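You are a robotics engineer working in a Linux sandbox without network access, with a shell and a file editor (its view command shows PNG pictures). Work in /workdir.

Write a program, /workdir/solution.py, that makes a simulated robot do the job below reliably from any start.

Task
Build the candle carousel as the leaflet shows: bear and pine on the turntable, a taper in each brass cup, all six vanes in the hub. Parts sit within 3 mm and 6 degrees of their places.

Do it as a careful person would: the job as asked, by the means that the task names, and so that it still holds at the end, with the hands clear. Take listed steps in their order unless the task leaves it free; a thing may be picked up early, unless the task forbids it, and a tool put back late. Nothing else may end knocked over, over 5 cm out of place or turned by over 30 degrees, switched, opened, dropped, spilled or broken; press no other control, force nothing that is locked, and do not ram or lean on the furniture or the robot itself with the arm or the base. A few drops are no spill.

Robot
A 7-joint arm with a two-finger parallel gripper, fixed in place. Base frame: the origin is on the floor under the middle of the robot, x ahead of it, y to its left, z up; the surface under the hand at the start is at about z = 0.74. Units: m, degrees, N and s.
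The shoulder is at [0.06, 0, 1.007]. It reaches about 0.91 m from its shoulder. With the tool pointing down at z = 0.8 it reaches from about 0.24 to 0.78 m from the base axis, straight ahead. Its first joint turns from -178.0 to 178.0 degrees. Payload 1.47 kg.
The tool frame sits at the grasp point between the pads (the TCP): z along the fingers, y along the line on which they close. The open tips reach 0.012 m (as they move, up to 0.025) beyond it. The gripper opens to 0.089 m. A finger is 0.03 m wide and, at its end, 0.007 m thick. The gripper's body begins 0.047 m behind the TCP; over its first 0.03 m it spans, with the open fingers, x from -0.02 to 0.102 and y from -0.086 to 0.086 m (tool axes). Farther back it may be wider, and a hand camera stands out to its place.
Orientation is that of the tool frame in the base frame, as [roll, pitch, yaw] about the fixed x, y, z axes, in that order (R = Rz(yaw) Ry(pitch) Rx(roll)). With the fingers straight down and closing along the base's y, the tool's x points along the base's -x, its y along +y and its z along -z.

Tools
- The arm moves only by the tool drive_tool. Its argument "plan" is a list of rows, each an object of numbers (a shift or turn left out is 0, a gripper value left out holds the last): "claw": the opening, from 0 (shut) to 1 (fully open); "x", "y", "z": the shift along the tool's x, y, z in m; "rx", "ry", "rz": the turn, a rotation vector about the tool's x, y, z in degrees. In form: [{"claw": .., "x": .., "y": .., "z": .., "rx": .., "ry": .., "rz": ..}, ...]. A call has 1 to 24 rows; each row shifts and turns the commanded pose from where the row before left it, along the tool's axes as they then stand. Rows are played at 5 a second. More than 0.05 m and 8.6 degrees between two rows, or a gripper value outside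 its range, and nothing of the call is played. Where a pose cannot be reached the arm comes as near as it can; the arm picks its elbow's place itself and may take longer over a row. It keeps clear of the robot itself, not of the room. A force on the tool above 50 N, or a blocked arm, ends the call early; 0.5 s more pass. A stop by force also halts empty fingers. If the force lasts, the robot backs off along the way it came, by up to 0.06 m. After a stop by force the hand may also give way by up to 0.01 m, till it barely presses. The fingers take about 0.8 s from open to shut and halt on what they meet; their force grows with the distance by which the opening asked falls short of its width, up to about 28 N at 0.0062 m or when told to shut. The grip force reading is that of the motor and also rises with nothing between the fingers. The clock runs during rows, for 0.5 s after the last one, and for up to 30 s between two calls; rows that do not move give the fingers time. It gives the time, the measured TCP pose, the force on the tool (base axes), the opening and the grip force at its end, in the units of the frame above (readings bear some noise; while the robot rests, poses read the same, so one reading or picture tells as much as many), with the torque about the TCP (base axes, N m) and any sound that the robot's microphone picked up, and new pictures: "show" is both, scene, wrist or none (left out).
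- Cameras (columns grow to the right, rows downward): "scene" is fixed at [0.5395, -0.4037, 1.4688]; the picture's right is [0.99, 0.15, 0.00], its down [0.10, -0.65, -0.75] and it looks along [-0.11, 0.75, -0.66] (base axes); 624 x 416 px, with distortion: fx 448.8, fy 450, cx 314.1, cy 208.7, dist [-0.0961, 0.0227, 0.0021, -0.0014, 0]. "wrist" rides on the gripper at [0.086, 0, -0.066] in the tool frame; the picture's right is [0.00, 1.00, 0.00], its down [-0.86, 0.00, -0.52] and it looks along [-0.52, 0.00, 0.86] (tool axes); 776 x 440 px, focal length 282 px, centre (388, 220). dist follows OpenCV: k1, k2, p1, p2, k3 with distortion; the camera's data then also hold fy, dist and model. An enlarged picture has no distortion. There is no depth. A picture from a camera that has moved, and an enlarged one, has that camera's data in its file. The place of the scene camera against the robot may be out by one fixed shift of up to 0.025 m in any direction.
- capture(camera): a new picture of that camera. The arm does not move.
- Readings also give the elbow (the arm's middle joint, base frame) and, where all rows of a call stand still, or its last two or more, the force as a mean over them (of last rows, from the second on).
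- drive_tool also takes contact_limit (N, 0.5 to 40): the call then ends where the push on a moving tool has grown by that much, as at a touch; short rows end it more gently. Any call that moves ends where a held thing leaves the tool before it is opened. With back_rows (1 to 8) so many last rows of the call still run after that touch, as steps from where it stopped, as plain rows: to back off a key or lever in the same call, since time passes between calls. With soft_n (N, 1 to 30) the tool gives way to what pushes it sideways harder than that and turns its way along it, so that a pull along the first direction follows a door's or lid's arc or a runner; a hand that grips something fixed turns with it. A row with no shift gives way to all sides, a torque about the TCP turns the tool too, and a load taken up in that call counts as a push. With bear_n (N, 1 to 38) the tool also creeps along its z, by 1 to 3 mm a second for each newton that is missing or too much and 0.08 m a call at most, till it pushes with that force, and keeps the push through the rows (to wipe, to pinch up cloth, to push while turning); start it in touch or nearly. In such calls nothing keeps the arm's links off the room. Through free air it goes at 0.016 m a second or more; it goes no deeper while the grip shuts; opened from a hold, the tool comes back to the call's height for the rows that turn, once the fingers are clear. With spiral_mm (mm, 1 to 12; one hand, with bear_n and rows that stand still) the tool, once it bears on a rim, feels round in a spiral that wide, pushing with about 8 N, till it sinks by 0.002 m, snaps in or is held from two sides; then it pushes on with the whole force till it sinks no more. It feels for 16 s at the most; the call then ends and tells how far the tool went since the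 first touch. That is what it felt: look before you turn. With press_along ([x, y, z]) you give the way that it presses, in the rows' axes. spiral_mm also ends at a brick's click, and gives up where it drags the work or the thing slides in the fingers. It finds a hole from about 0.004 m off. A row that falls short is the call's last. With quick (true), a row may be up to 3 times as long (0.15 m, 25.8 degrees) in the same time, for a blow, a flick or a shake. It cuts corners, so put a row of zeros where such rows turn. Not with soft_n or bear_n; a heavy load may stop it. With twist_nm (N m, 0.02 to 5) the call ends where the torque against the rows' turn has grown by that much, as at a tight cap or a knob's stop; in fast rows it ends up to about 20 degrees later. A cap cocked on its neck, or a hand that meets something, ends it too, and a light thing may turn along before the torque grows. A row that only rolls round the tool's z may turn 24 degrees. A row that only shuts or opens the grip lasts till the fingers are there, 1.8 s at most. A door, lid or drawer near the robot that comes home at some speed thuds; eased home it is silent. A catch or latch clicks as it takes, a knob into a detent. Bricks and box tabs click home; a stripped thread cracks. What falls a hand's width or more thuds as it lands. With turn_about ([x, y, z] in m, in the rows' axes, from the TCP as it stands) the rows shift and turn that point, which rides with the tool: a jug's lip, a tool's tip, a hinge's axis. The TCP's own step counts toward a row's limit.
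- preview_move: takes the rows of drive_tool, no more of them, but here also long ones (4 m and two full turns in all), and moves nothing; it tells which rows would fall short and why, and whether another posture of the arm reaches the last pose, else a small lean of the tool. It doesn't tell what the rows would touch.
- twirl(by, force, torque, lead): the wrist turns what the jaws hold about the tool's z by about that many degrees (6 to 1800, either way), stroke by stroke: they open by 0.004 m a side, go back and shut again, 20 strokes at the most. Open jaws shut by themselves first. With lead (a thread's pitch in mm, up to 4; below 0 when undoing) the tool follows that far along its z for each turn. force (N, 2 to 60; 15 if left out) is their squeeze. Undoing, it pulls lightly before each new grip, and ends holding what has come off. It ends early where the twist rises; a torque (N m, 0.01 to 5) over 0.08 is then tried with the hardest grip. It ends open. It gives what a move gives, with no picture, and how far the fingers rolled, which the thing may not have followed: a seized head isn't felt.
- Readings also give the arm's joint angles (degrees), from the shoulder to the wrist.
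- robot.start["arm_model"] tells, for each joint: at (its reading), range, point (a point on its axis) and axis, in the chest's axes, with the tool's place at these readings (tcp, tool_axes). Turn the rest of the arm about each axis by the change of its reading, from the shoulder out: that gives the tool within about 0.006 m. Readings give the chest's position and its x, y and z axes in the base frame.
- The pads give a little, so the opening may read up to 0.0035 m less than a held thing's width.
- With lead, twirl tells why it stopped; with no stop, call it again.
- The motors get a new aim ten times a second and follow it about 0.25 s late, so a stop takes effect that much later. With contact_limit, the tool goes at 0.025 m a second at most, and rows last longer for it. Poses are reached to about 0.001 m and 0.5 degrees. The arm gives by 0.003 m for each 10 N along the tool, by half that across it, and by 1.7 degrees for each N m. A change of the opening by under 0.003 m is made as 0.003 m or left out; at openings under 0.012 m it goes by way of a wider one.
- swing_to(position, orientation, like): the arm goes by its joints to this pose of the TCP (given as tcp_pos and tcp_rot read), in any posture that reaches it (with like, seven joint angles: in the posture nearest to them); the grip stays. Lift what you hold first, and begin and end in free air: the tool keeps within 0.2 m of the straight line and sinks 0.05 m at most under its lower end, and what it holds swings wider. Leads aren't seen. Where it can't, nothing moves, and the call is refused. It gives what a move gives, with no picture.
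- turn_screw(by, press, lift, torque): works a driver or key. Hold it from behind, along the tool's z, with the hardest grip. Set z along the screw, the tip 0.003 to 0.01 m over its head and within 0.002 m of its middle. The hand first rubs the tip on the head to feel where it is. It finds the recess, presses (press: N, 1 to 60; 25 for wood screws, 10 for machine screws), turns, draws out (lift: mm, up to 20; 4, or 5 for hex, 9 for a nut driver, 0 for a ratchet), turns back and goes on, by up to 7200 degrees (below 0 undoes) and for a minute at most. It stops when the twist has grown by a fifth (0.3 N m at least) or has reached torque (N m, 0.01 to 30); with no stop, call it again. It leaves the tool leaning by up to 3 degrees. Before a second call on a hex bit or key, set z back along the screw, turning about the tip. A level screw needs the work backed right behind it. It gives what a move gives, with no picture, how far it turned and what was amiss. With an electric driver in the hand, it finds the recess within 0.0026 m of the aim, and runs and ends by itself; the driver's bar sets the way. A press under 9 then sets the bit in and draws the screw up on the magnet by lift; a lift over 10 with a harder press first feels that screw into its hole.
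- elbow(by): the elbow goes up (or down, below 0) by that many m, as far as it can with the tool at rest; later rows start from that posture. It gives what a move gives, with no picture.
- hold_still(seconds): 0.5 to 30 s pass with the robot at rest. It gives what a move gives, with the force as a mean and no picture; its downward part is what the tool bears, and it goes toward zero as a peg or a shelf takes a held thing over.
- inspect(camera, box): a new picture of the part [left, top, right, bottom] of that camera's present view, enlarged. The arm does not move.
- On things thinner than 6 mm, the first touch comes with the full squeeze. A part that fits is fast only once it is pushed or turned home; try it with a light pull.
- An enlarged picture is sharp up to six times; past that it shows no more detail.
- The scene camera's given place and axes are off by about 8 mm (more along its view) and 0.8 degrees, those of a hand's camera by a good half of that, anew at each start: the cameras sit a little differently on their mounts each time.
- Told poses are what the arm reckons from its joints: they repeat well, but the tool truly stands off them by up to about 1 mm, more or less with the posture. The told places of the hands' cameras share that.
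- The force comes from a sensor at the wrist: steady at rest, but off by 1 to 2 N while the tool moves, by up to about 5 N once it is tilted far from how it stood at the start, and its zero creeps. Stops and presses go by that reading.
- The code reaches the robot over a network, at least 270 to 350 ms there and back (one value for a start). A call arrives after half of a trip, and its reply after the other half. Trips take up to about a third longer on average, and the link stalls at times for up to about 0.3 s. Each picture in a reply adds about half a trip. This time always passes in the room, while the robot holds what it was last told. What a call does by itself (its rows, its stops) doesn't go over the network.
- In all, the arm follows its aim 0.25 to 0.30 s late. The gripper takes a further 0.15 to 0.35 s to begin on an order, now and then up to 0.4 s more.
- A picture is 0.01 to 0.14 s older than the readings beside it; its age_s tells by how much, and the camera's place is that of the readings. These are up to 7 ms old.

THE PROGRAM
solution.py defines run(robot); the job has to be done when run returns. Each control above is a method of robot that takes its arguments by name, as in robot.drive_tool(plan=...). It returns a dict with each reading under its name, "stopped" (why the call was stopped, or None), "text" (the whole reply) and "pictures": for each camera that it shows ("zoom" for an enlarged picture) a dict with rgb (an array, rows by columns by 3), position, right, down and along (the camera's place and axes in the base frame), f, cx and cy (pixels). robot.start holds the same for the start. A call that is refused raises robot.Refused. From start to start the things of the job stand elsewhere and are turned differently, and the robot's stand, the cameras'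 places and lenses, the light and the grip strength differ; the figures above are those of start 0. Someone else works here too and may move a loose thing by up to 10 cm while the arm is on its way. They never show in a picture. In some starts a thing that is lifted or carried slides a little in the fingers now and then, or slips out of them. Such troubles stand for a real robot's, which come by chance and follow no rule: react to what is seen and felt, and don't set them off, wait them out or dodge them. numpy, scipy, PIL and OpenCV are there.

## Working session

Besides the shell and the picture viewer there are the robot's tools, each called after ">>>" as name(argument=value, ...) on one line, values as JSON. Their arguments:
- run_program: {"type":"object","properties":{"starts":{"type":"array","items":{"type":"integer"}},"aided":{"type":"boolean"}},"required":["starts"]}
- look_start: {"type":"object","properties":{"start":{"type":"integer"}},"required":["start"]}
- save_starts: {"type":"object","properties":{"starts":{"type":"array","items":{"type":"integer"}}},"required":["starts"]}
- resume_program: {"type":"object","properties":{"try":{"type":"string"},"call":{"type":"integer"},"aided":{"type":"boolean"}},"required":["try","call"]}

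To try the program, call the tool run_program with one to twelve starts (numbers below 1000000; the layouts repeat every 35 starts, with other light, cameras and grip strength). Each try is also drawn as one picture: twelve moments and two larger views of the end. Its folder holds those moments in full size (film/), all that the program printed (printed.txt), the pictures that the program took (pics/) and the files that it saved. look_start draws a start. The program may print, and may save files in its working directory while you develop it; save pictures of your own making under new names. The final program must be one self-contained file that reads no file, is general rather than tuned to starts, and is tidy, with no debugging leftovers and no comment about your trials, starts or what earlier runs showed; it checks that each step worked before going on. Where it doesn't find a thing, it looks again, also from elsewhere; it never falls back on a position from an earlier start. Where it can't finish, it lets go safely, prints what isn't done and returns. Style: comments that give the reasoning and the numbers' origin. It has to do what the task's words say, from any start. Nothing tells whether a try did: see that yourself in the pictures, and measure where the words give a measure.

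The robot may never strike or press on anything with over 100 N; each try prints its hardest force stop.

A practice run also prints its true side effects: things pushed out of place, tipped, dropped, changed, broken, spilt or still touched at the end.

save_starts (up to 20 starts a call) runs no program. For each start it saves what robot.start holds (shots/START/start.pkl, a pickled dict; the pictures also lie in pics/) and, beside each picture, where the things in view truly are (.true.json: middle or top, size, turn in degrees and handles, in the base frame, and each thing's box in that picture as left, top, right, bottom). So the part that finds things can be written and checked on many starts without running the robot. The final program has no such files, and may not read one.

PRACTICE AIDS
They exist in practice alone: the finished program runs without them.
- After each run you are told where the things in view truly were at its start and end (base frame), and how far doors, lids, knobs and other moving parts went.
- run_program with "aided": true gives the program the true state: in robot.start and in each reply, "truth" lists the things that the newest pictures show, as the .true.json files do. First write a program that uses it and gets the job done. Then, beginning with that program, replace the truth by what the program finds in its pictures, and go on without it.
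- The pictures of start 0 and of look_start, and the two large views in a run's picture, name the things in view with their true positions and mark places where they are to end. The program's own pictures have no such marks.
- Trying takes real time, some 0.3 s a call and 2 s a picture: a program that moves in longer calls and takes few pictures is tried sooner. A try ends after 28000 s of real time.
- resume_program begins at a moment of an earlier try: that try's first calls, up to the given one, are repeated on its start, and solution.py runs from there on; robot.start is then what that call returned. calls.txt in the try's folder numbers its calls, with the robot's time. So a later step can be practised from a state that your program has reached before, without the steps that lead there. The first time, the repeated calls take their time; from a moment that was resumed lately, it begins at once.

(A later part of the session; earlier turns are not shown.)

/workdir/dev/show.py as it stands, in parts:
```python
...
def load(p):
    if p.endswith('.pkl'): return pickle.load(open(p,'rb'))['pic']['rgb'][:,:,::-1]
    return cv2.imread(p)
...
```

```bash
cd /workdir; cat src/10_geometry.py src/20_shape.py; cat dev/geo.py; cat dev/show.py
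```

```text
# ---------------------------------------------------------------------------
# Rigid motions (4 x 4 matrices, metres; angles in degrees unless told)
# ---------------------------------------------------------------------------

MM = 0.001
UP = np.array([0.0, 0.0, 1.0])


def pose(R=np.eye(3), p=(0, 0, 0)):
    T = np.eye(4)
    T[:3, :3], T[:3, 3] = R, p
    return T


def shift(x=0.0, y=0.0, z=0.0):
    return pose(p=(x, y, z))


def turn(vector):
    """Rotation matrix of a rotation vector in radians."""
    return cv2.Rodrigues(np.array(vector, float))[0]


def turn_vector(R):
    return Rotation.from_matrix(R).as_rotvec()


def rot(axis, degrees):
    return pose(turn(np.eye(3)["xyz".index(axis)] * np.radians(degrees)))


def inv(T):
    return pose(T[:3, :3].T, -T[:3, :3].T @ T[:3, 3])


def apply(T, points):
    return np.asarray(points) @ T[:3, :3].T + T[:3, 3]


def unit(v):
    return v / np.maximum(np.linalg.norm(v, axis=-1, keepdims=True), 1e-12)


def nudge(T, step):
    """T shifted by step[:3] and turned about its own origin by step[3:] (outer axes)."""
    return pose(turn(step[3:]) @ T[:3, :3], T[:3, 3] + step[:3])


def heading(T):
    return np.degrees(np.arctan2(T[1, 0], T[0, 0]))


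def lean(T):
    """Angle between the frame's z and the vertical."""
    return np.degrees(np.arccos(np.clip(T[2, 2], -1, 1)))


def gap(A, B):
    """Distance and angle between two poses."""
    return (np.linalg.norm(A[:3, 3] - B[:3, 3]),
            np.degrees(np.linalg.norm(turn_vector(A[:3, :3].T @ B[:3, :3]))))


def wrap(degrees, period=360.0):
    return (degrees + period / 2) % period - period / 2


# ---------------------------------------------------------------------------
# Shapes: edges to fit, convex solids to hide and to bump, all given in mm
# ---------------------------------------------------------------------------

def circle(radius, count, centre=(0, 0)):
    a = np.arange(count) * 2 * np.pi / count
    return np.c_[np.cos(a), np.sin(a)] * radius + centre


def rectangle(x0, x1, y0, y1):
    return np.array([(x0, y0), (x1, y0), (x1, y1), (x0, y1)], float)


def level(points, z):
    return np.c_[points, np.full(len(points), z)]


def convex_pieces(outline):
    """Cut an anticlockwise outline into triangles (ear clipping), unless it is convex."""
    def left(a, b, c):
        return (b - a)[..., 0] * (c - a)[..., 1] - (b - a)[..., 1] * (c - a)[..., 0]

    if (left(np.roll(outline, 1, 0), outline, np.roll(outline, -1, 0)) >= 0).all():
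        return [outline]
    rest, pieces = list(outline), []
    while len(rest) > 3:
        for i in range(len(rest)):
            a, b, c = rest[i - 1], rest[i], rest[(i + 1) % len(rest)]
            p = np.array(rest)
            within = (left(a, b, p) > 1e-9) & (left(b, c, p) > 1e-9) & (left(c, a, p) > 1e-9)
            if left(a, b, c) > 1e-9 and not within.any():
                pieces.append(np.array([a, b, c]))
                del rest[i]
                break
        else:
            break
    return pieces + [np.array(rest)]


class Shape:
    """A part as the camera sees it.

    An edge is a row of: both ends, the normals of its two faces, the widths of
    these faces, whether it only shows as an outline (the side of something
    round) and its colour.
    """

    def __init__(self, colour):
        self.colour = colour
        self.rows, self.hulls, self.hull_colours = [], [], []

    def add_edges(self, a, b, n1, n2, w1, w2, soft=False, colour=None, frame=np.eye(4)):
        one = np.ones((len(a), 1))
        R = frame[:3, :3].T
        self.rows.append(np.hstack([
            apply(frame, a * MM), apply(frame, b * MM), one * n1 @ R, one * n2 @ R,
            one * np.reshape(w1, (-1, 1)) * MM, one * np.reshape(w2, (-1, 1)) * MM,
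            one * soft, one * COLOURS.index(colour or self.colour)]))

    def add_solid(self, points, colour=None, frame=np.eye(4)):
        self.hulls.append(apply(frame, np.array(points, float) * MM))
        self.hull_colours.append(COLOURS.index(colour or self.colour))
        return self

    def prism(self, outline, z0, z1, colour=None, frame=np.eye(4)):
        """An anticlockwise outline drawn out from z0 to z1."""
        a = np.array(outline, float)
        b = np.roll(a, -1, 0)
        length = np.linalg.norm(b - a, axis=1)
        side = level(unit(b - a)[:, ::-1] * (1, -1), 0)
        across = np.ptp(a, axis=0).min()
        for z, face in ((z0, -UP), (z1, UP)):
            self.add_edges(level(a, z), level(b, z), side, face, z1 - z0, across,
                           colour=colour, frame=frame)
        self.add_edges(level(a, z0), level(a, z1), side, np.roll(side, 1, 0), length,
                       np.roll(length, 1), colour=colour, frame=frame)
        for piece in convex_pieces(a):
            self.add_solid(np.r_[level(piece, z0), level(piece, z1)], colour, frame)
        return self

    def lathe(self, profile, centre=(0, 0), colour=None, count=48):
        """A turned piece; the profile lists (radius, height) from the bottom up."""
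        p = np.array([(0, profile[0][1]), *profile, (0, profile[-1][1])], float)
        length = np.linalg.norm(np.diff(p, axis=0), axis=1)
        slope = unit(np.diff(p, axis=0))
        out = unit(circle(1, count) + np.roll(circle(1, count), -1, 0))
        normals = [level(out * dz, -dr) for dr, dz in slope]
        rings = [level(circle(r, count, centre), z) for r, z in p]
        for i in range(1, len(p) - 1):
            self.add_edges(rings[i], np.roll(rings[i], -1, 0), normals[i - 1], normals[i],
                           length[i - 1], length[i], colour=colour)
            if p[i + 1, 1] > p[i, 1]:
                self.add_edges(rings[i], rings[i + 1], normals[i], np.roll(normals[i], 1, 0),
                               length[i], length[i], True, colour)
                self.add_solid(np.r_[rings[i][::3], rings[i + 1][::3]], colour)
        return self

    def hole(self, outline, z, face=UP, colour=None):
        """The mouth of a hole in a level face."""
        a = level(outline, z)
        self.add_edges(a, np.roll(a, -1, 0), face, face, 10, 10, colour=colour)
        return self

    def done(self):
        self.edges = np.vstack(self.rows) if self.rows else np.zeros((0, 16))
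        planes = [np.unique(ConvexHull(h).equations.round(6), axis=0) for h in self.hulls]
        self.planes = np.vstack(planes)
        self.first_plane = np.cumsum([0] + [len(p) for p in planes[:-1]])
        self.corners = np.vstack(self.hulls)
        self.centre = (self.corners.min(0) + self.corners.max(0)) / 2
        self.radius = np.linalg.norm(self.corners - self.centre, axis=1).max()
        return self

    def hides(self, points, eye):
        """Which points (own frame) lie behind or within this shape, seen from the eye."""
        reach = np.linalg.norm(eye - points, axis=1)
        ray = (eye - points) / reach[:, None]
        hidden = np.zeros(len(points), bool)
        near = np.linalg.norm(np.cross(self.centre - points, ray), axis=1) < self.radius
        # The solids are shrunk by 0.1 mm, so that an edge is not hidden by its own faces.
        height = points[near] @ self.planes[:, :3].T + self.planes[:, 3] + 0.1 * MM
        rate = ray[near] @ self.planes[:, :3].T
        t = -height / np.where(np.abs(rate) < 1e-9, 1e-9, rate)
        enter = np.maximum.reduceat(np.where(rate < -1e-9, t, 0), self.first_plane, axis=1)
        leave = np.minimum.reduceat(np.where(rate >= -1e-9, t, 9), self.first_plane, axis=1)
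        hidden[near] = (np.maximum(enter, 0) < np.minimum(leave, reach[near, None])).any(1)
        return hidden

    def clearance(self, points):
        """A lower bound of each point's distance (own frame); below 0 within."""
        height = points @ self.planes[:, :3].T + self.planes[:, 3]
        return np.maximum.reduceat(height, self.first_plane, axis=1).min(1)
import numpy as np, cv2, pickle, glob, sys
from scipy.spatial.transform import Rotation
from scipy.spatial import ConvexHull
sys.path.insert(0,'/workdir/dev')
from show import mont
COLOURS=['wood','red','wax','brass','steel','black','green','white']
exec(open('/workdir/src/10_geometry.py').read()); exec(open('/workdir/src/20_shape.py').read())
class V:
    def __init__(s,p):
        d=pickle.load(open(p,'rb')); c=d['pic']; s.name=p; s.rgb=c['rgb']; s.f=c['f']; s.c=np.array([c['cx'],c['cy']])-.5
        s.C=pose(Rotation.from_matrix(np.array([c['right'],c['down'],c['along']]).T).as_matrix(),c['position']); s.T=d['T']; s.q=d['q']
        s.d=np.zeros(6); s.im={}
    def cam(s,m): return s.C@nudge(np.eye(4),m)@nudge(np.eye(4),s.d)
    def img(s,sig):
        if sig not in s.im: s.im[sig]=cv2.GaussianBlur(s.rgb.astype(np.float32),(0,0),sig)
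        return s.im[sig]
    def proj(s,X): return X[:,:2]/X[:,2:]*s.f+s.c
def samples(sh,M,v,spacing=5):
    E=sh.edges; eye=inv(M)[:3,3]; d=unit(eye-E[:,:3])
    c1=(d*E[:,6:9]).sum(1); c2=(d*E[:,9:12]).sum(1); sil=(c1>0)!=(c2>0)
    z=apply(M,E[:,:3])[:,2]
    wide=np.minimum(c1*E[:,12],c2*E[:,13])*v.f/z>3.5
    k=np.flatnonzero((sil|((E[:,14]==0)&wide))&(z>0.02))
    a=v.proj(apply(M,E[k,:3])); b=v.proj(apply(M,E[k,3:6])); L=np.linalg.norm(b-a,axis=1); cum=np.cumsum(L)
    s=np.arange(spacing/2,cum[-1],spacing); i=np.searchsorted(cum,s); t=1-(cum[i]-s)/L[i]; e=k[i]
    P=E[e,:3]+(E[e,3:6]-E[e,:3])*t[:,None]; uv=v.proj(apply(M,P)); n=unit(b-a)[i][:,::-1]*(1,-1)
    ok=~sh.hides(P,eye)&(uv>3).all(1)&(uv<np.array(v.rgb.shape[1::-1])-4).all(1)
    return e[ok],t[ok],uv[ok],n[ok],sil[e][ok]
def measure(v,uv,n,R):
    step=max(0.5,R/12); s=np.arange(-13,14)*step; im=v.img(max(0.7,step*0.7)); tg=n[:,::-1]*(1,-1)
    pr=0
    for o in(-1.5,0,1.5):
        p=(uv[:,None]+n[:,None]*s[None,:,None]+tg[:,None]*o*max(1,step)).astype(np.float32)
        pr=pr+cv2.remap(im,p[...,0],p[...,1],cv2.INTER_CUBIC,borderMode=cv2.BORDER_REPLICATE)/3
    g=np.linalg.norm(pr[:,2:]-pr[:,:-2],axis=2)/2/min(step,1); s=s[1:-1]
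    pk=(g[:,1:-1]>g[:,:-2])&(g[:,1:-1]>=g[:,2:]); gg=g[:,1:-1]
    sc=pk*gg/(gg+10)*np.exp(-0.5*(s[1:-1]/(R*0.6))**2); j=sc.argmax(1)+1; r=np.arange(len(j))
    a,b,c=g[r,j-1],g[r,j],g[r,j+1]; off=s[j]+step*np.clip(0.5*(a-c)/np.minimum(a-2*b+c,-1e-6),-.5,.5)
    return off,np.where(sc.max(1)>0,b**2/(b**2+5**2),0)
def overlay(v,sh,M,im=None):
    im=v.rgb[:,:,::-1].copy() if im is None else im
    e,t,uv,n,sil=samples(sh,M,v,4)
    for p,s in zip(uv,sil): cv2.circle(im,(int(p[0]*16),int(p[1]*16)),10,(255,0,255) if s else (255,255,0),-1,cv2.LINE_AA,4)
    return im
class Obj:
    def __init__(s,make,par,T,views,free=(),dof=(0,1,5)):
        s.make,s.par,s.T,s.free,s.dof=make,par,T,list(free),list(dof); s.views=[V(p) for g in views for p in sorted(glob.glob(g))]
    def shape(s): return s.make(**s.par)
def bundle(objs,m,ranges,shape=True,mount=True,vs=(0.4e-3,0.001),verbose=True):
    for R in ranges:
        cols={}; 
        def col(k): return cols.setdefault(k,len(cols))
        rows=[]
        for oi,o in enumerate(objs):
            sh=o.shape(); alt={}
            if shape:
                for k in o.free:
                    p=dict(o.par); p[k]+=0.01; alt[k]=o.make(**p).edges
            for vi,v in enumerate(o.views):
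                C=v.cam(m); M=inv(C)@o.T; e,t,uv,n,sil=samples(sh,M,v)
                if len(e)<5:
                    [col((oi,vi,d)) for d in range(6)]; continue
                off,w=measure(v,uv,n,R*max(1,v.f/1000) if R>3 else R)
                pt=lambda E:E[e,:3]+(E[e,3:6]-E[e,:3])*t[:,None]
                P=pt(sh.edges); X=apply(M,P); G=np.c_[n,-(n*X[:,:2]).sum(1)/X[:,2]]*v.f/X[:,2:]
                Gw=G@C[:3,:3].T; Jo=np.c_[Gw,np.cross(P@o.T[:3,:3].T,Gw)]; Jc=-np.c_[G,np.cross(X,G)]
                J={col((oi,'p',d)):Jo[:,d] for d in o.dof}
                for d in range(6):
                    if mount: J[col(('m',d))]=Jc[:,d]
                    J[col((oi,vi,d))]=Jc[:,d]
                for k,E in alt.items(): J[col((oi,'s',k))]=(G*((pt(E)-P)@M[:3,:3].T)).sum(1)/0.01
                rows.append((list(J),np.array(list(J.values())).T,off,w*np.where(sil,1,.6)))
        N=len(cols); pw=np.zeros(N); p0=np.zeros(N)
        for k,i in cols.items():
            if k[0]=='m': pw[i]=1/(0.01 if k[1]<3 else 0.02)**2; p0[i]=-m[k[1]]
            elif k[1]=='p': pw[i]=1/(0.02 if k[2]<3 else 0.3)**2
            elif k[1]=='s': pw[i]=1/1.0**2
            else: pw[i]=1/(vs[0] if k[2]<3 else vs[1])**2; p0[i]=-objs[k[0]].views[k[1]].d[k[2]]
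        x=np.zeros(N)
        for it in range(6):
            H=np.diag(pw); b=pw*p0; c=max(0.6,R*0.7**it*0.7); rs=[]
            for idx,J,off,w in rows:
                r=off-J@x[idx]; W=w/(1+(r/c)**2)**2/max(1.5,R/4)**2; rs.append(np.median(np.abs(r[w>.3])) if (w>.3).any() else 0)
                H[np.ix_(idx,idx)]+=J.T@(J*W[:,None]); b[idx]+=J.T@(W*off)
            x=np.linalg.solve(H,b)
        for oi,o in enumerate(objs):
            st=np.zeros(6)
            for d in o.dof: st[d]=x[cols[(oi,'p',d)]]
            o.T=nudge(o.T,st)
            if shape:
                for k in o.free: o.par[k]+=x[cols[(oi,'s',k)]]
            for vi,v in enumerate(o.views): v.d=v.d+[x[cols[(oi,vi,d)]] for d in range(6)]
        if mount: m=m+[x[cols[('m',d)]] for d in range(6)]
    if verbose:
        print('mount',(m[:3]*1e3).round(2),np.degrees(m[3:]).round(3),'res',np.round(rs,2))
        for o in objs: print(o.make.__name__,(o.T[:3,3]*1e3).round(2),Rotation.from_matrix(o.T[:3,:3]).as_euler('xyz',degrees=True).round(2),{k:round(float(o.par[k]),2) for k in o.free},'view mm',(np.std([v.d[:3] for v in o.views],0)*1e3).round(2))
    return m
def hub(R=28,h=18,rc=5,rh=20,a=4,b=4):
    s=Shape('red').lathe([(R,0),(R,h)]).hole(circle(rc,24),h)
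    for k in range(6): s.hole(rectangle(rh-a,rh+a,-b,b)@rot('z',60*k)[:2,:2].T,h)
    return s.done()
def base(R=115,h1=11,R2=111,h=14,rw=9,hw=19,rp=2.5,hp=78,rc=98,rf=15,hf=17,ro=12,ri=10,hc=32):
    s=Shape('red').lathe([(R,0),(R,h1),(R2,h)],count=96).lathe([(rw,h),(rw,hw)],colour='brass').lathe([(rp,hw),(rp,hp-2),(1.5,hp)],colour='steel')
    for k in range(3):
        c=rc*np.array([np.cos(np.radians(90+120*k)),np.sin(np.radians(90+120*k))])
        s.lathe([(rf,h),(rf,hf),(ro,hf),(ro,hc)],c,'brass').hole(circle(ri,24,c),hc)
    return s.done()
def turntable(R=60,h=6,rs=8,h1=126,rc=11,h2=130,h3=135,rp=4,h4=149.5,H=151,d=37,ro=17,ri=15,hr=10):
    s=Shape('wood').lathe([(R,0),(R,h),(rs,h),(rs,h1),(rc,h2),(rc,h3),(rp,h3),(rp,h4),(3,H)])
    for x in(-d,d): s.lathe([(ro,h),(ro,hr)],(x,0)).hole(circle(ri,24,(x,0)),hr)
    return s.done()
import inspect
def defaults(f): return {k:float(p.default) for k,p in inspect.signature(f).parameters.items()}
def at(x,y,yaw,z=0.74): return shift(x,y,z)@rot('z',yaw)
def vane(px=4,py=3.8,pl=13,x0=-4,x1=42,sy=4,sh=12,bz=6,pit=30,t=1.5,b0=36,w0=9.5,b1=94,w1=23,b2=104.5,w2=13,b3=107,up=0):
    s=Shape('wood').prism(rectangle(-px,px,-py,py),-pl,0).prism(rectangle(x0,x1,-sy,sy),0,sh)
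    s.prism([(b0,-w0),(b1,-w1),(b2,-w2),(b3,0),(b2,w2),(b1,w1),(b0,w0)],-t,t,frame=shift(z=bz*MM)@rot('y',-up)@rot('x',pit))
    return s.done()
def taper(r=9,h=68,r2=2,h2=78,rw=0.8,H=85): return Shape('wax').lathe([(r,0),(r,h),(r2,h2)]).lathe([(rw,h2),(rw,H)],colour='white').done()
def block(a=85,b=25,h=22,r=10,d=55):
    s=Shape('wood').prism(rectangle(-a,a,-b,b),0,h)
    for k in(-1,0,1): s.hole(circle(r,24,(k*d,0)),h)
    return s.done()
def holder(x0=-32.5,x1=32.5,L=90,h=6,r0=-24,r1=-2,H=24,hx=-13,a=4.6,b=4.2,d=65):
    s=Shape('wood').prism(rectangle(x0,x1,-L,L),0,h).prism(rectangle(r0,r1,-L,L),h,H)
    for k in(-1,0,1): s.hole(rectangle(hx-a,hx+a,k*d-b,k*d+b),H)
    return s.done()
UPR=rot('x',90)
def pine(r=14,h=8,t=4,w0=4,z0=15,w1=19,n1=9,z1=33,w2=15,n2=6,z2=49,w3=11,H=68):
    half=[(w0,h),(w0,z0),(w1,z0),(n1,z1),(w2,z1),(n2,z2),(w3,z2)]
    return Shape('wood').lathe([(r,0),(r,h)]).prism(half+[(0,H)]+[(-x,z) for x,z in half[::-1]],-t,t,'green',UPR).done()
def plane_view(v,C,T,x0,x1,z0,z1,y,s=12):
    X,Z=np.meshgrid(np.arange(x0,x1,1/s),np.arange(z1,z0,-1/s)); P=np.stack([X,0*X+y,Z],-1).reshape(-1,3)*MM
    uv=v.proj(apply(inv(C)@T,P)).reshape(*X.shape,2).astype(np.float32)
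    im=cv2.remap(v.rgb[:,:,::-1],uv[...,0],uv[...,1],cv2.INTER_CUBIC); im=(255*(im/255.)**0.55).astype(np.uint8)
    for x in range(x0,x1,5): cv2.line(im,(int((x-x0)*s),0),(int((x-x0)*s),im.shape[0]),(0,255,255) if x==0 else (120,120,0),1); cv2.putText(im,str(x),(int((x-x0)*s),12),0,.4,(255,255,255))
    for z in range(z0,z1,5): cv2.line(im,(0,int((z1-z)*s)),(im.shape[1],int((z1-z)*s)),(120,120,0),1); cv2.putText(im,str(z),(0,int((z1-z)*s)),0,.4,(255,255,255))
    return im
BO=[(-22.6,10.5),(-17.7,10.5),(-14.6,22),(-11.1,10.5),(-5.5,10.5),(-8.5,23),(-1.5,23.3),(-1.4,10.5),(3,10.5),(5.3,22),(7.7,10.5),(13.7,10.5),(11.5,16),(11,26),(15,28),(21.2,28),(22.3,30),(19.5,35),(15,38.5),(13.5,41.4),(11,40.7),(5,44),(0,42.3),(-8.5,43.9),(-16.5,42.9),(-21.3,37.2),(-23,27.2)]
BP={'r':14.,'h':10.,'t':4.,**{f'{c}{i}':float(p[k]+(3.7 if k==0 else 0)) for i,p in enumerate(BO) for k,c in enumerate('xz')}}
def bear(**p): return Shape('wood').lathe([(p['r'],0),(p['r'],p['h'])]).prism([(p[f'x{i}'],p[f'z{i}']) for i in range(len(BO))],-p['t'],p['t'],'black',UPR).done()
def leaflet(a=210,b0=-96.5,b1=96.5,bt=50,H=265):
    return Shape('white').prism([(b0,0),(b1,0),(bt,H)],-a,a,frame=pose(np.array([[0,0,1],[1,0,0],[0,1,0.]]))).done()
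import sys,pickle,cv2,numpy as np
def load(p):
    if p.endswith('.pkl'): return pickle.load(open(p,'rb'))['pic']['rgb'][:,:,::-1]
    return cv2.imread(p)
def mont(ims,cols=2,out='/workdir/dev/v.jpg',sc=1.0):
    H=max(i.shape[0] for i in ims);W=max(i.shape[1] for i in ims)
    ims=[cv2.copyMakeBorder(np.ascontiguousarray(i),0,H-i.shape[0],0,W-i.shape[1],cv2.BORDER_CONSTANT) for i in ims]
    while len(ims)%cols: ims.append(np.zeros_like(ims[0]))
    m=np.vstack([np.hstack(ims[k:k+cols]) for k in range(0,len(ims),cols)])
    if sc!=1: m=cv2.resize(m,None,fx=sc,fy=sc,interpolation=cv2.INTER_AREA)
    cv2.imwrite(out,m,[cv2.IMWRITE_JPEG_QUALITY,92])
if __name__=='__main__':
    mont([load(p) for p in sys.argv[3:]],int(sys.argv[2]),sys.argv[1])
```

```bash
cd /workdir; tail -n +150 runs/009_start0/printed.txt | cut -c1-330; cd runs/009_start0; python /workdir/dev/show.py /workdir/dev/v.jpg 2 tt_h.pkl tt_in.pkl pine_h.pkl pine_in.pkl bear_h.pkl bear_in.pkl; python /workdir/dev/show.py /workdir/dev/v2.jpg 2 taper0_h.pkl taper0_in.pkl taper0_out.pkl hub_h.pkl vane0_h.pkl vane0_out.pkl
```

```text
[('carousel base', [0.394, 0.334, 0.779], -31.0, 0), ('carousel turntable', [0.392, 0.335, 0.844], 45.0, 1), ('fretwork bear', [0.363, 0.307, 0.796], 143.0, 1), ('fretwork pine', [0.422, 0.363, 0.809], -48.0, 1), ('beeswax taper', [0.398, 0.412, 0.805], 82.0, 0), ('beeswax taper', [0.377, 0.249, 0.805], -37.0, 0)]
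grip 0.022 0.0221 0.0 [0.0, 0.1, 0.4] 194.0
swing [0.4419 0.1248 0.95  ] [0.4 0.1 0.5] [  16.  -10.    0.  130.    5.   63. -126.] [20.3, -9.7, -4.2, 129.7, 3.9, 62.7, -125.9] 198.2
go [0.4419 0.1248 0.8097] err [ 0.3 -0.1  0.7] deg 0.10 t 199.9 F [0.6, -0.1, 0.6] [20.3, 4.7, -3.8, 139.8, 7.2, 38.5, -129.4]
go [0.4419 0.1248 0.7897] err [0.5 0.  0.1] deg 0.10 t 201.7 F [0.2, 0.0, 0.7] [20.1, 7.9, -3.4, 140.3, 8.2, 34.8, -130.3]
grip 0 0.0079 27.9 [0.2, -0.1, 0.6] 203.6
go [0.4419 0.1248 0.8197] err [0.1 0.2 0.9] deg 0.14 t 205.2 F [0.3, -0.1, 0.4] [20.0, 3.3, -3.5, 139.6, 6.8, 40.1, -129.0]
go [0.4419 0.1248 1.02  ] err [-0.2  0.   1. ] deg 0.10 t 207.2 F [0.2, -0.1, 0.5] [19.4, -12.5, -3.3, 120.8, 3.5, 74.5, -125.0]
swing [0.3039 0.3264 1.02  ] [-0.1  0.5  0.3] [ 53. -14.   0. 122.  -0.  71.  38.] [50.0, -13.8, 3.0, 122.6, 0.8, 70.9, 37.5] 211.4
go [0.3039 0.3264 0.9667] err [0.3 0.4 0.2] deg 0.22 t 213.0 F [0.0, 0.1, 0.5] [49.6, -11.6, 3.4, 129.3, 0.9, 62.3, 37.4]
go [0.3039 0.3264 0.9567] err [0.2 0.3 0.4] deg 0.22 t 214.7 F [0.1, 0.1, 0.5] [49.5, -11.1, 3.5, 130.4, 0.8, 60.7, 37.3]
  z above 0.009367744249483279
go [0.3039 0.3264 0.9447] err [0.2 0.1 0.9] deg 0.22 t 216.1 F [0.1, 0.1, 0.3] [49.4, -10.4, 3.6, 131.7, 0.8, 58.6, 37.4]
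  z above -0.002132255750516676
clock: 217.4 | tcp_pos: [0.3041, 0.3265, 0.9457] | tcp_rot: [-180.0, 0.1, 15.2] | wrist_force: [0.1, 0.0, 0.4] | mean force: [0.13, -0.03, 0.32] | torque: [0.01, 0.02, 0.01] | width: 0.0079 | grasp_force: 27.7 | joint angles: [49.4, -10.4, 3.6, 131.7, 0.8, 58.7, 37.4] | elbow: [0.057, 0.001, 1.3049] | chest position: [0.0001, -0
grip 0.016 0.0161 0.0 [0.2, -0.1, 0.4] 219.3
go [0.3039 0.3264 0.9947] err [-0.4 -0.   0.4] deg 0.14 t 220.7 F [0.0, 0.0, 0.6] [49.0, -12.9, 3.9, 125.9, 1.0, 67.1, 37.2]
[('carousel base', [0.394, 0.334, 0.779], -31.0, 0), ('carousel turntable', [0.392, 0.335, 0.844], 45.0, 1), ('fretwork bear', [0.363, 0.307, 0.796], 143.0, 1), ('fretwork pine', [0.422, 0.363, 0.809], -48.0, 1), ('beeswax taper', [0.398, 0.412, 0.805], 82.0, 0), ('beeswax taper', [0.377, 0.249, 0.805], -37.0, 0)]
grip 0.022 0.0221 0.0 [0.0, 0.0, 0.4] 222.6
swing [0.4836 0.1746 0.95  ] [-0.  -0.2  0.3] [  20.    1.    0.  119.    5.   63. -122.] [32.1, 0.7, -11.8, 118.6, 5.0, 63.3, -122.0] 226.9
go [0.4836 0.1746 0.8097] err [ 0.9 -0.1  0.7] deg 0.10 t 228.6 F [0.5, 0.0, 0.6] [30.4, 13.7, -9.7, 127.8, 10.1, 41.5, -126.8]
go [0.4836 0.1746 0.7897] err [ 0.2 -0.2  0.3] deg 0.10 t 230.4 F [0.3, -0.2, 0.6] [30.0, 16.3, -9.0, 128.5, 11.2, 38.4, -127.7]
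grip 0 0.0079 27.7 [0.4, 0.0, 0.8] 232.2
go [0.4836 0.1746 0.8197] err [ 0.6 -0.2  0.9] deg 0.10 t 233.8 F [0.3, -0.3, 0.4] [30.1, 12.4, -9.4, 127.6, 9.3, 42.9, -126.1]
go [0.4836 0.1746 1.02  ] err [-0.3 -0.2  0.5] deg 0.14 t 235.9 F [0.4, -0.2, -0.1] [29.1, -2.0, -8.7, 109.9, 4.2, 74.6, -120.8]
swing [0.3676 0.3094 1.02  ] [-0.   0.7 -0.1] [ 45.  -8.   0. 117.  -0.  71. -90.] [39.3, -8.1, 5.5, 117.0, 0.9, 70.9, -90.7] 237.5
go [0.3676 0.3094 0.9667] err [ 0.2 -0.4  0.1] deg 0.30 t 239.2 F [0.4, -0.2, 0.4] [39.1, -6.3, 5.7, 124.0, 0.9, 62.1, -90.7]
go [0.3676 0.3094 0.9567] err [-0.  -0.1  0.7] deg 0.30 t 240.9 F [0.4, 0.0, 0.6] [39.1, -5.8, 5.8, 125.1, 0.8, 60.5, -90.7]
  z above 0.009667744249483357
go [0.3676 0.3094 0.9447] err [ 0.3  0.  -0.1] deg 0.30 t 242.2 F [0.0, 0.0, 0.5] [39.1, -5.0, 5.8, 126.4, 0.8, 58.4, -90.7]
  z above -0.003132255750516677
clock: 243.5 | tcp_pos: [0.3679, 0.3094, 0.9448] | tcp_rot: [179.8, -0.2, 135.1] | wrist_force: [0.1, -0.1, 0.5] | mean force: [0.08, 0.0, 0.44] | torque: [0.02, 0.03, 0.02] | width: 0.0079 | grasp_force: 27.5 | joint angles: [39.1, -5.0, 5.8, 126.4, 0.8, 58.4, -90.7] | elbow: [0.077, 0.021, 1.303] | chest position: [0.0001, -0.
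grip 0.016 0.0161 0.0 [0.1, 0.1, 0.5] 245.4
go [0.3676 0.3094 0.9947] err [-0.2 -0.2  0.4] deg 0.41 t 246.7 F [0.1, 0.0, 0.5] [38.8, -7.6, 5.9, 120.6, 1.0, 66.7, -90.8]
[('carousel base', [0.394, 0.334, 0.779], -31.0, 0), ('carousel turntable', [0.393, 0.335, 0.844], 45.0, 1), ('fretwork bear', [0.363, 0.308, 0.796], 143.0, 1), ('fretwork pine', [0.422, 0.363, 0.808], -49.0, 1), ('beeswax taper', [0.398, 0.412, 0.805], 82.0, 0), ('beeswax taper', [0.377, 0.249, 0.805], -37.0, 0), ('carousel van
grip 0.022 0.0221 0.2 [0.2, 0.0, 0.4] 248.6
no ik [0.1973231 0.5912777 0.95     ]
go [0.1973 0.5913 0.7927] err [ 5.6 -9.5  7. ] deg 2.73 t 252.1 F [-0.9, 0.6, -0.2] [82.1, 74.6, -0.5, 26.3, -13.2, 108.0, -131.1]
go [0.1973 0.5913 0.7727] err [ 4.8 -9.3 22.9] deg 2.21 t 253.1 F [-1.3, 0.1, -0.1] [82.4, 74.2, -0.8, 27.7, -13.0, 107.0, -131.3]
grip 0 0.0 22.6 [-1.1, 0.2, 0.0] 254.9
go [0.1973 0.5913 0.8027] err [ 4.1 -9.4 -6.1] deg 2.22 t 256.0 F [-1.3, 0.3, 0.1] [82.5, 76.0, -1.3, 24.4, -12.7, 108.6, -131.6]
go [0.2014 0.5819 1.02  ] err [  -0.3   -1.3 -199.1] deg 0.13 t 257.0 F [-1.5, 0.1, 0.1] [82.5, 73.0, -1.1, 25.9, -13.0, 110.0, -131.9]
swing [0.3506 0.3731 1.02  ] [-0.1  0.2  0. ] [ 52.  -1.   0. 109.  -0.  72. 157.] [56.1, -1.0, -4.1, 109.3, 0.3, 71.7, 156.8] 263.7
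go [0.3506 0.3731 0.9667] err [-0.3  0.1  0.4] deg 0.20 t 265.3 F [0.2, -0.1, 0.4] [55.7, 0.7, -3.5, 116.2, 0.0, 63.1, 156.9]
go [0.3506 0.3731 0.9567] err [ 0.  -0.   0.3] deg 0.20 t 267.0 F [0.1, -0.2, 0.5] [55.6, 1.2, -3.5, 117.2, 0.1, 61.5, 156.9]
  z above 0.00926774424948329
go [0.3506 0.3731 0.9447] err [-0.3 -0.   0.6] deg 0.20 t 268.3 F [0.0, 0.0, 0.4] [55.4, 1.9, -3.4, 118.5, 0.1, 59.6, 156.9]
  z above -0.002432255750516643
clock: 269.6 | tcp_pos: [0.3503, 0.373, 0.9453] | tcp_rot: [180.0, 0.1, -104.8] | wrist_force: [0.1, 0.0, 0.4] | mean force: [0.08, -0.11, 0.4] | torque: [0.0, 0.03, 0.01] | width: 0.0 | grasp_force: 22.6 | joint angles: [55.5, 1.8, -3.4, 118.6, 0.1, 59.5, 156.9] | elbow: [0.0981, 0.0491, 1.2978] | chest position: [0.0001, -0.0,
grip 0.016 0.0161 0.0 [0.1, 0.0, 0.5] 271.6
go [0.3506 0.3731 0.9947] err [-0.1 -0.6  0.5] deg 0.17 t 272.9 F [0.0, 0.0, -0.1] [55.0, -0.6, -2.9, 112.9, -0.1, 67.5, 156.9]
[('carousel base', [0.394, 0.334, 0.779], -31.0, 0), ('carousel turntable', [0.393, 0.335, 0.844], 45.0, 1), ('fretwork bear', [0.363, 0.308, 0.796], 143.0, 1), ('fretwork pine', [0.422, 0.363, 0.808], -49.0, 1), ('beeswax taper', [0.398, 0.412, 0.805], 82.0, 0), ('beeswax taper', [0.377, 0.249, 0.805], -37.0, 0), ('carousel van
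```

View /workdir/runs/009_start0/film.png

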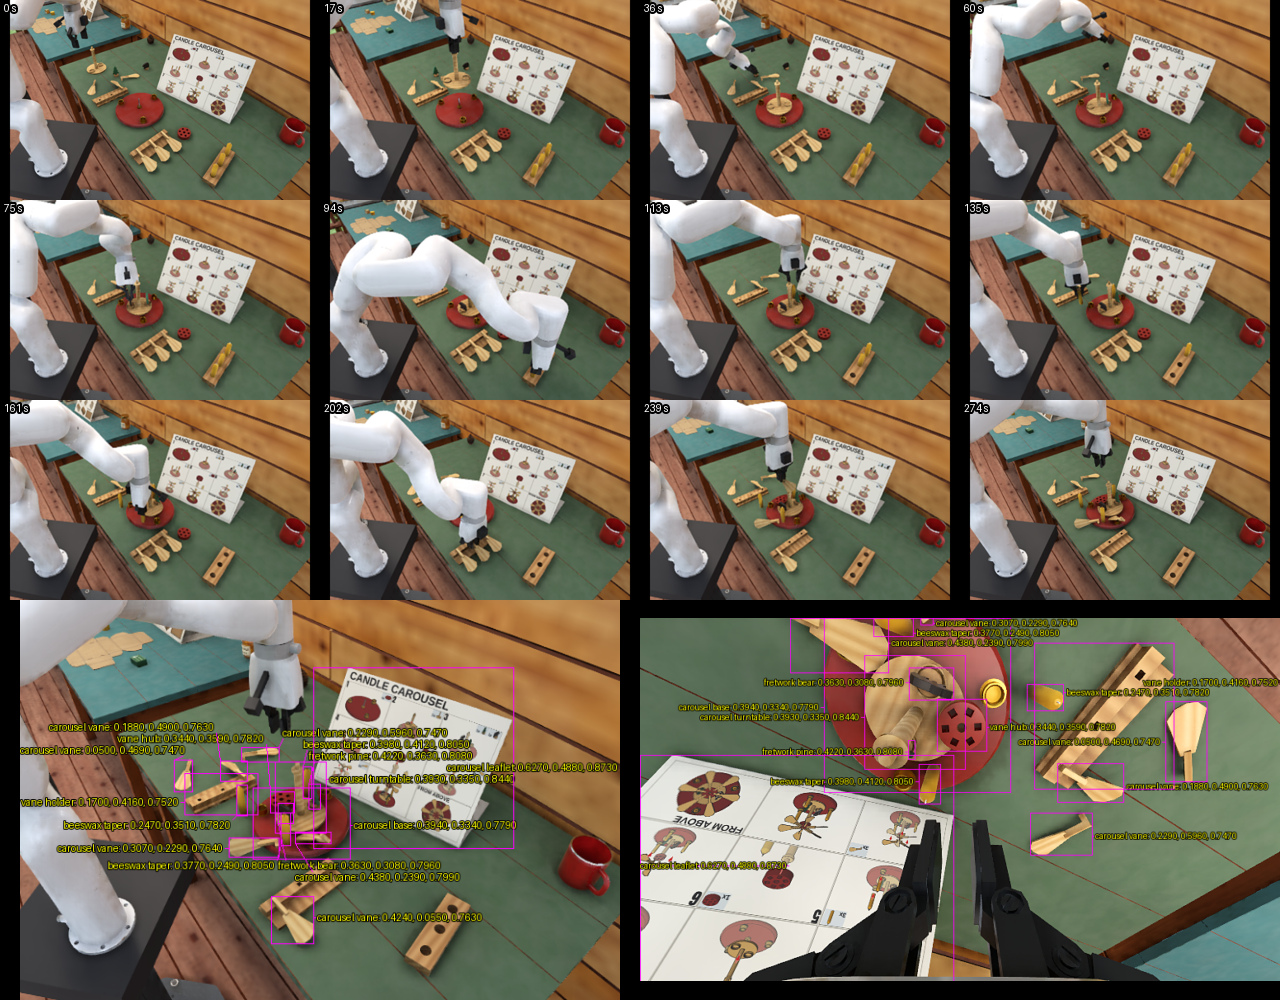

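View /workdir/dev/v.jpg

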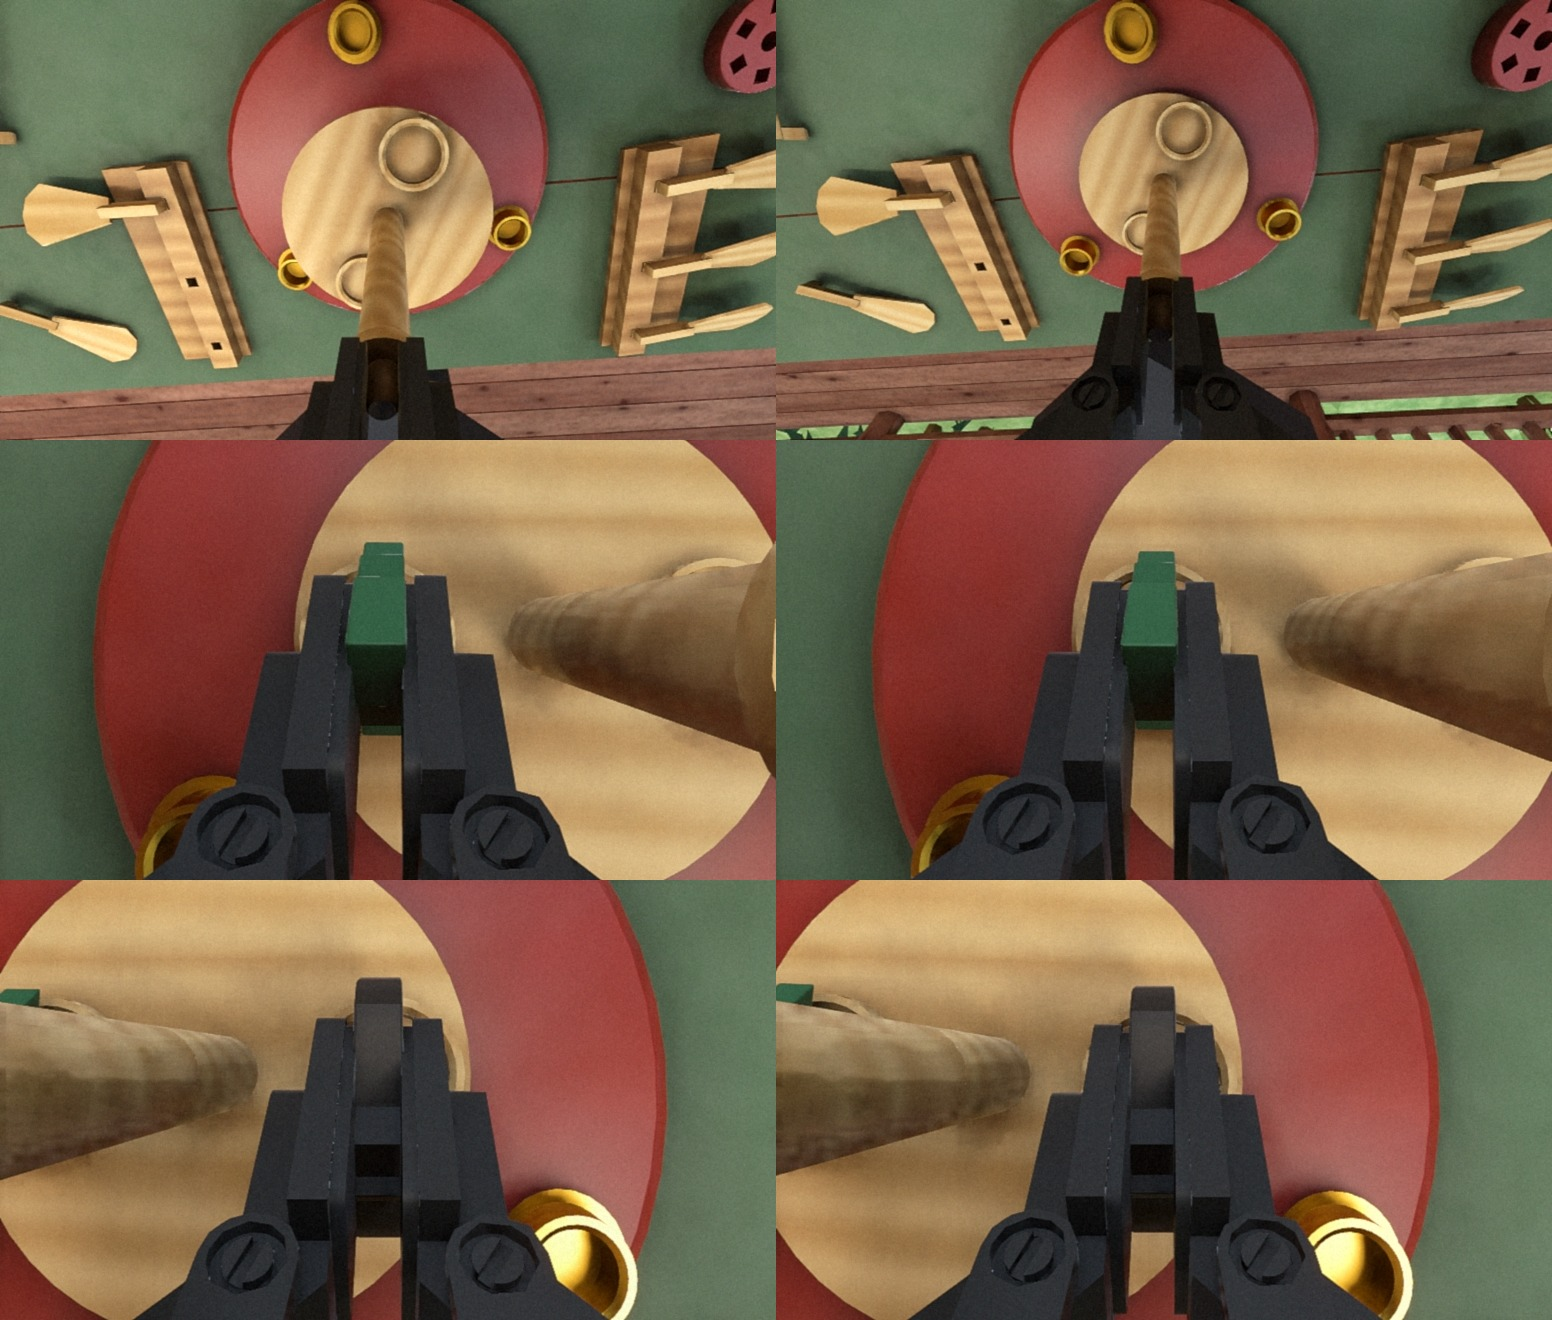

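View /workdir/dev/v2.jpg

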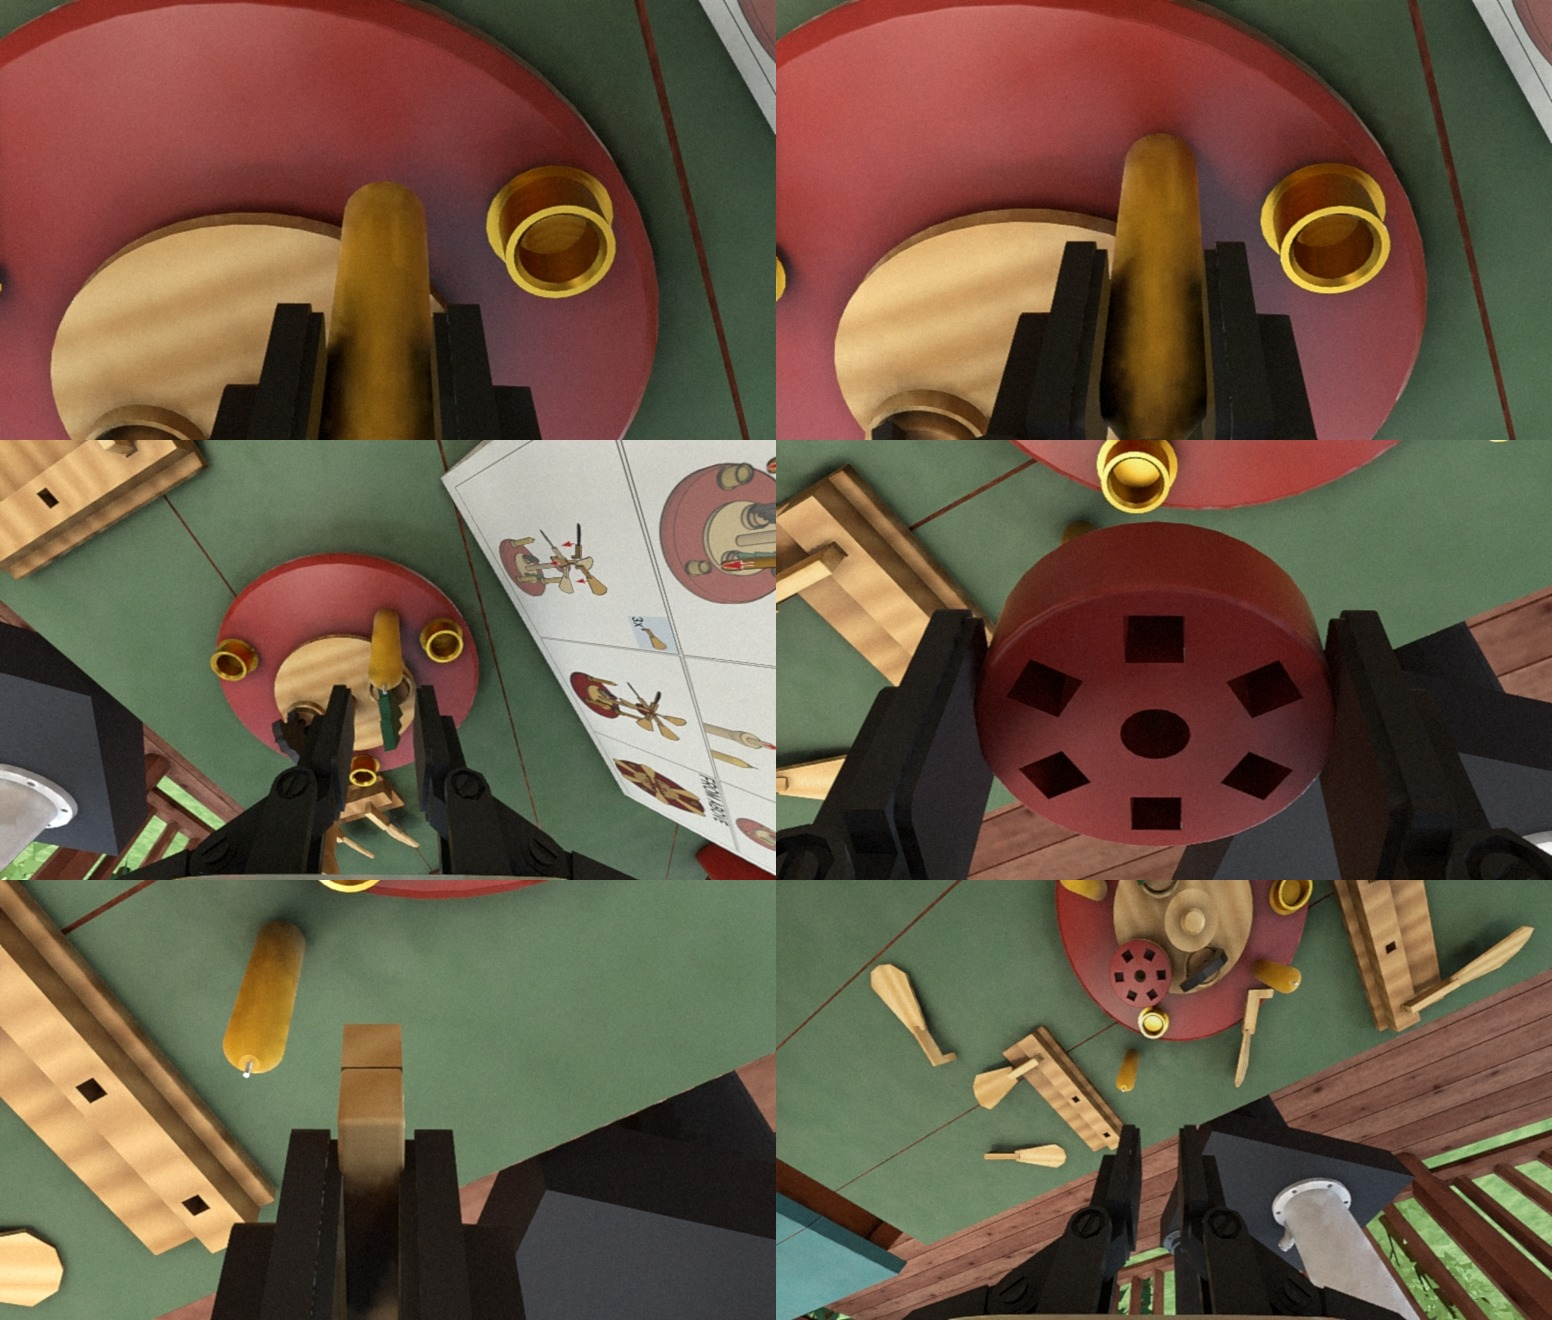

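```bash
cd /workdir
python - <<'E'
import pickle,numpy as np
for n in (0,1,4,20,33):
    s=pickle.load(open(f'shots/{n}/start.pkl','rb'))
    if n==0:
        print(s.keys()); m=s['arm_model']
        for k in m: print(k,m[k])
        print(s['text'][:1500])
    print(n,s['tcp_pos'],s['tcp_rot'],s['joint angles'],s['chest position'],{k:v for k,v in s['pictures']['wrist'].items() if k in('f','cx','cy','dist','fy')})
import json,glob
for n in range(35):
    t=[]
    for f in glob.glob(f'shots/{n}/pics/*.true.json'):
        j=json.load(open(f)); t+= j if isinstance(j,list) else j.get('things',[])
    names={}
    for x in t: names.setdefault(x['name'],x)
    print(n,[ (k,names[k]['centre'][:2]) for k in names if not any(w in k for w in('carousel','taper','vane','fretwork'))], end=' | ' if n%2==0 else '\n')
E
cat runs/009_start0/calls.txt | head -8
```

```text
dict_keys(['stopped', 'text', 'clock', 'tcp_pos', 'tcp_rot', 'wrist_force', 'torque', 'width', 'grasp_force', 'joint angles', 'elbow', 'chest position', 'chest axes', 'pictures', 'arm_model'])
at [92.24, 2.82, 0.71, 105.92, -0.06, 71.29, -87.04]
range [[-175.0, 175.0], [-116.0, 118.0], [-175.0, 175.0], [-3.0, 181.0], [-175.0, 175.0], [-95.0, 178.0], [-175.0, 175.0]]
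point [[0.06, 0.0, 0.0], [0.06, 0.0, 0.0], [0.0594, 0.0144, 0.2926], [0.0567, 0.0668, 0.2901], [0.0387, 0.4155, 0.2534], [0.0387, 0.4155, 0.2534], [0.0348, 0.4914, 0.1564]]
axis [[0.0, 0.0, 1.0], [-0.9992, -0.0391, 0.0], [-0.0019, 0.0491, 0.9988], [-0.9987, -0.0515, 0.0006], [-0.049, 0.9457, -0.3212], [-0.9987, -0.0519, -0.0004], [0.0004, -0.0005, -1.0]]
slides [False, False, False, False, False, False, False]
tcp [0.0349, 0.4913, 0.0066]
tool_axes [[-1.0, -0.0002, -0.0004], [-0.0002, 1.0, -0.0005], [0.0004, -0.0005, -1.0]]
clock: 0.0
tcp_pos: [0.0348, 0.4911, 1.0136]
tcp_rot: [-180.0, 0.0, 180.0]
wrist_force: [0.0, 0.0, 0.0]
torque: [0.0, 0.0, 0.0]
width: 0.0888
grasp_force: 0.1
joint angles: [92.2, 2.8, 0.7, 105.9, -0.1, 71.3, -87.0]
elbow: [0.0572, 0.067, 1.297]
chest position: [0.0001, -0.0, 1.0067]
chest axes: [[1.0, 0.0004, 0.0], [-0.0004, 1.0, 0.0], [0.0, 0.0, 1.0]]
0 [0.0348, 0.4911, 1.0136] [-180.0, 0.0, 180.0] [92.2, 2.8, 0.7, 105.9, -0.1, 71.3, -87.0] [0.0001, -0.0, 1.0067] {'f': 281.8, 'cx': 388.0, 'cy': 220.0}
1 [0.3808, 0.3746, 1.0863] [-179.9, 0.0, -180.0] [48.5, 3.0, 1.0, 93.8, -0.1, 83.2, -130.5] [-0.0, 0.0001, 1.0069] {'f': 281.8, 'cx': 388.0, 'cy': 220.0}
4 [0.4538, -0.2815, 1.0074] [179.9, 0.1, 179.9] [-32.3, 1.4, -3.3, 108.7, 0.2, 69.9, 144.4] [0.0001, 0.0001, 1.007] {'f': 281.8, 'cx': 388.0, 'cy': 220.0}
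20 [0.3048, -0.3593, 1.0607] [-180.0, 0.0, 179.9] [-55.7, -8.7, 0.0, 111.0, 0.0, 77.7, 124.4] [0.0001, 0.0, 1.0071] {'f': 281.8, 'cx': 388.0, 'cy': 220.0}
33 [0.509, -0.0383, 1.0851] [-179.8, 0.0, -179.8] [88.7, -34.6, -70.1, 101.5, -32.4, 91.4, -158.6] [0.0, 0.0, 1.0069] {'f': 281.8, 'cx': 388.0, 'cy': 220.0}
0 [] | 1 []
2 [] | 3 []
4 [('candle block', [0.363, -0.452])] | 5 []
6 [('candle block', [0.668, -0.052])] | 7 []
8 [] | 9 []
10 [] | 11 []
12 [('candle block', [0.713, -0.067])] | 13 []
14 [] | 15 []
16 [] | 17 [('candle block', [0.542, 0.021])]
18 [] | 19 []
20 [('candle block', [0.411, -0.478])] | 21 [('candle block', [0.626, 0.054])]
22 [('candle block', [0.768, -0.006])] | 23 []
24 [] | 25 [('candle block', [0.689, 0.111])]
26 [] | 27 []
28 [('candle block', [0.573, -0.011])] | 29 []
30 [] | 31 [('candle block', [0.565, 0.004])]
32 [] | 33 [('candle block', [0.754, -0.089])]
34 [] | 1 1.7 s drive_tool
2 2.7 s drive_tool
3 5.7 s swing_to
4 7.3 s drive_tool
5 9.1 s drive_tool
6 10.7 s drive_tool
7 12.3 s drive_tool
8 14.0 s drive_tool
```

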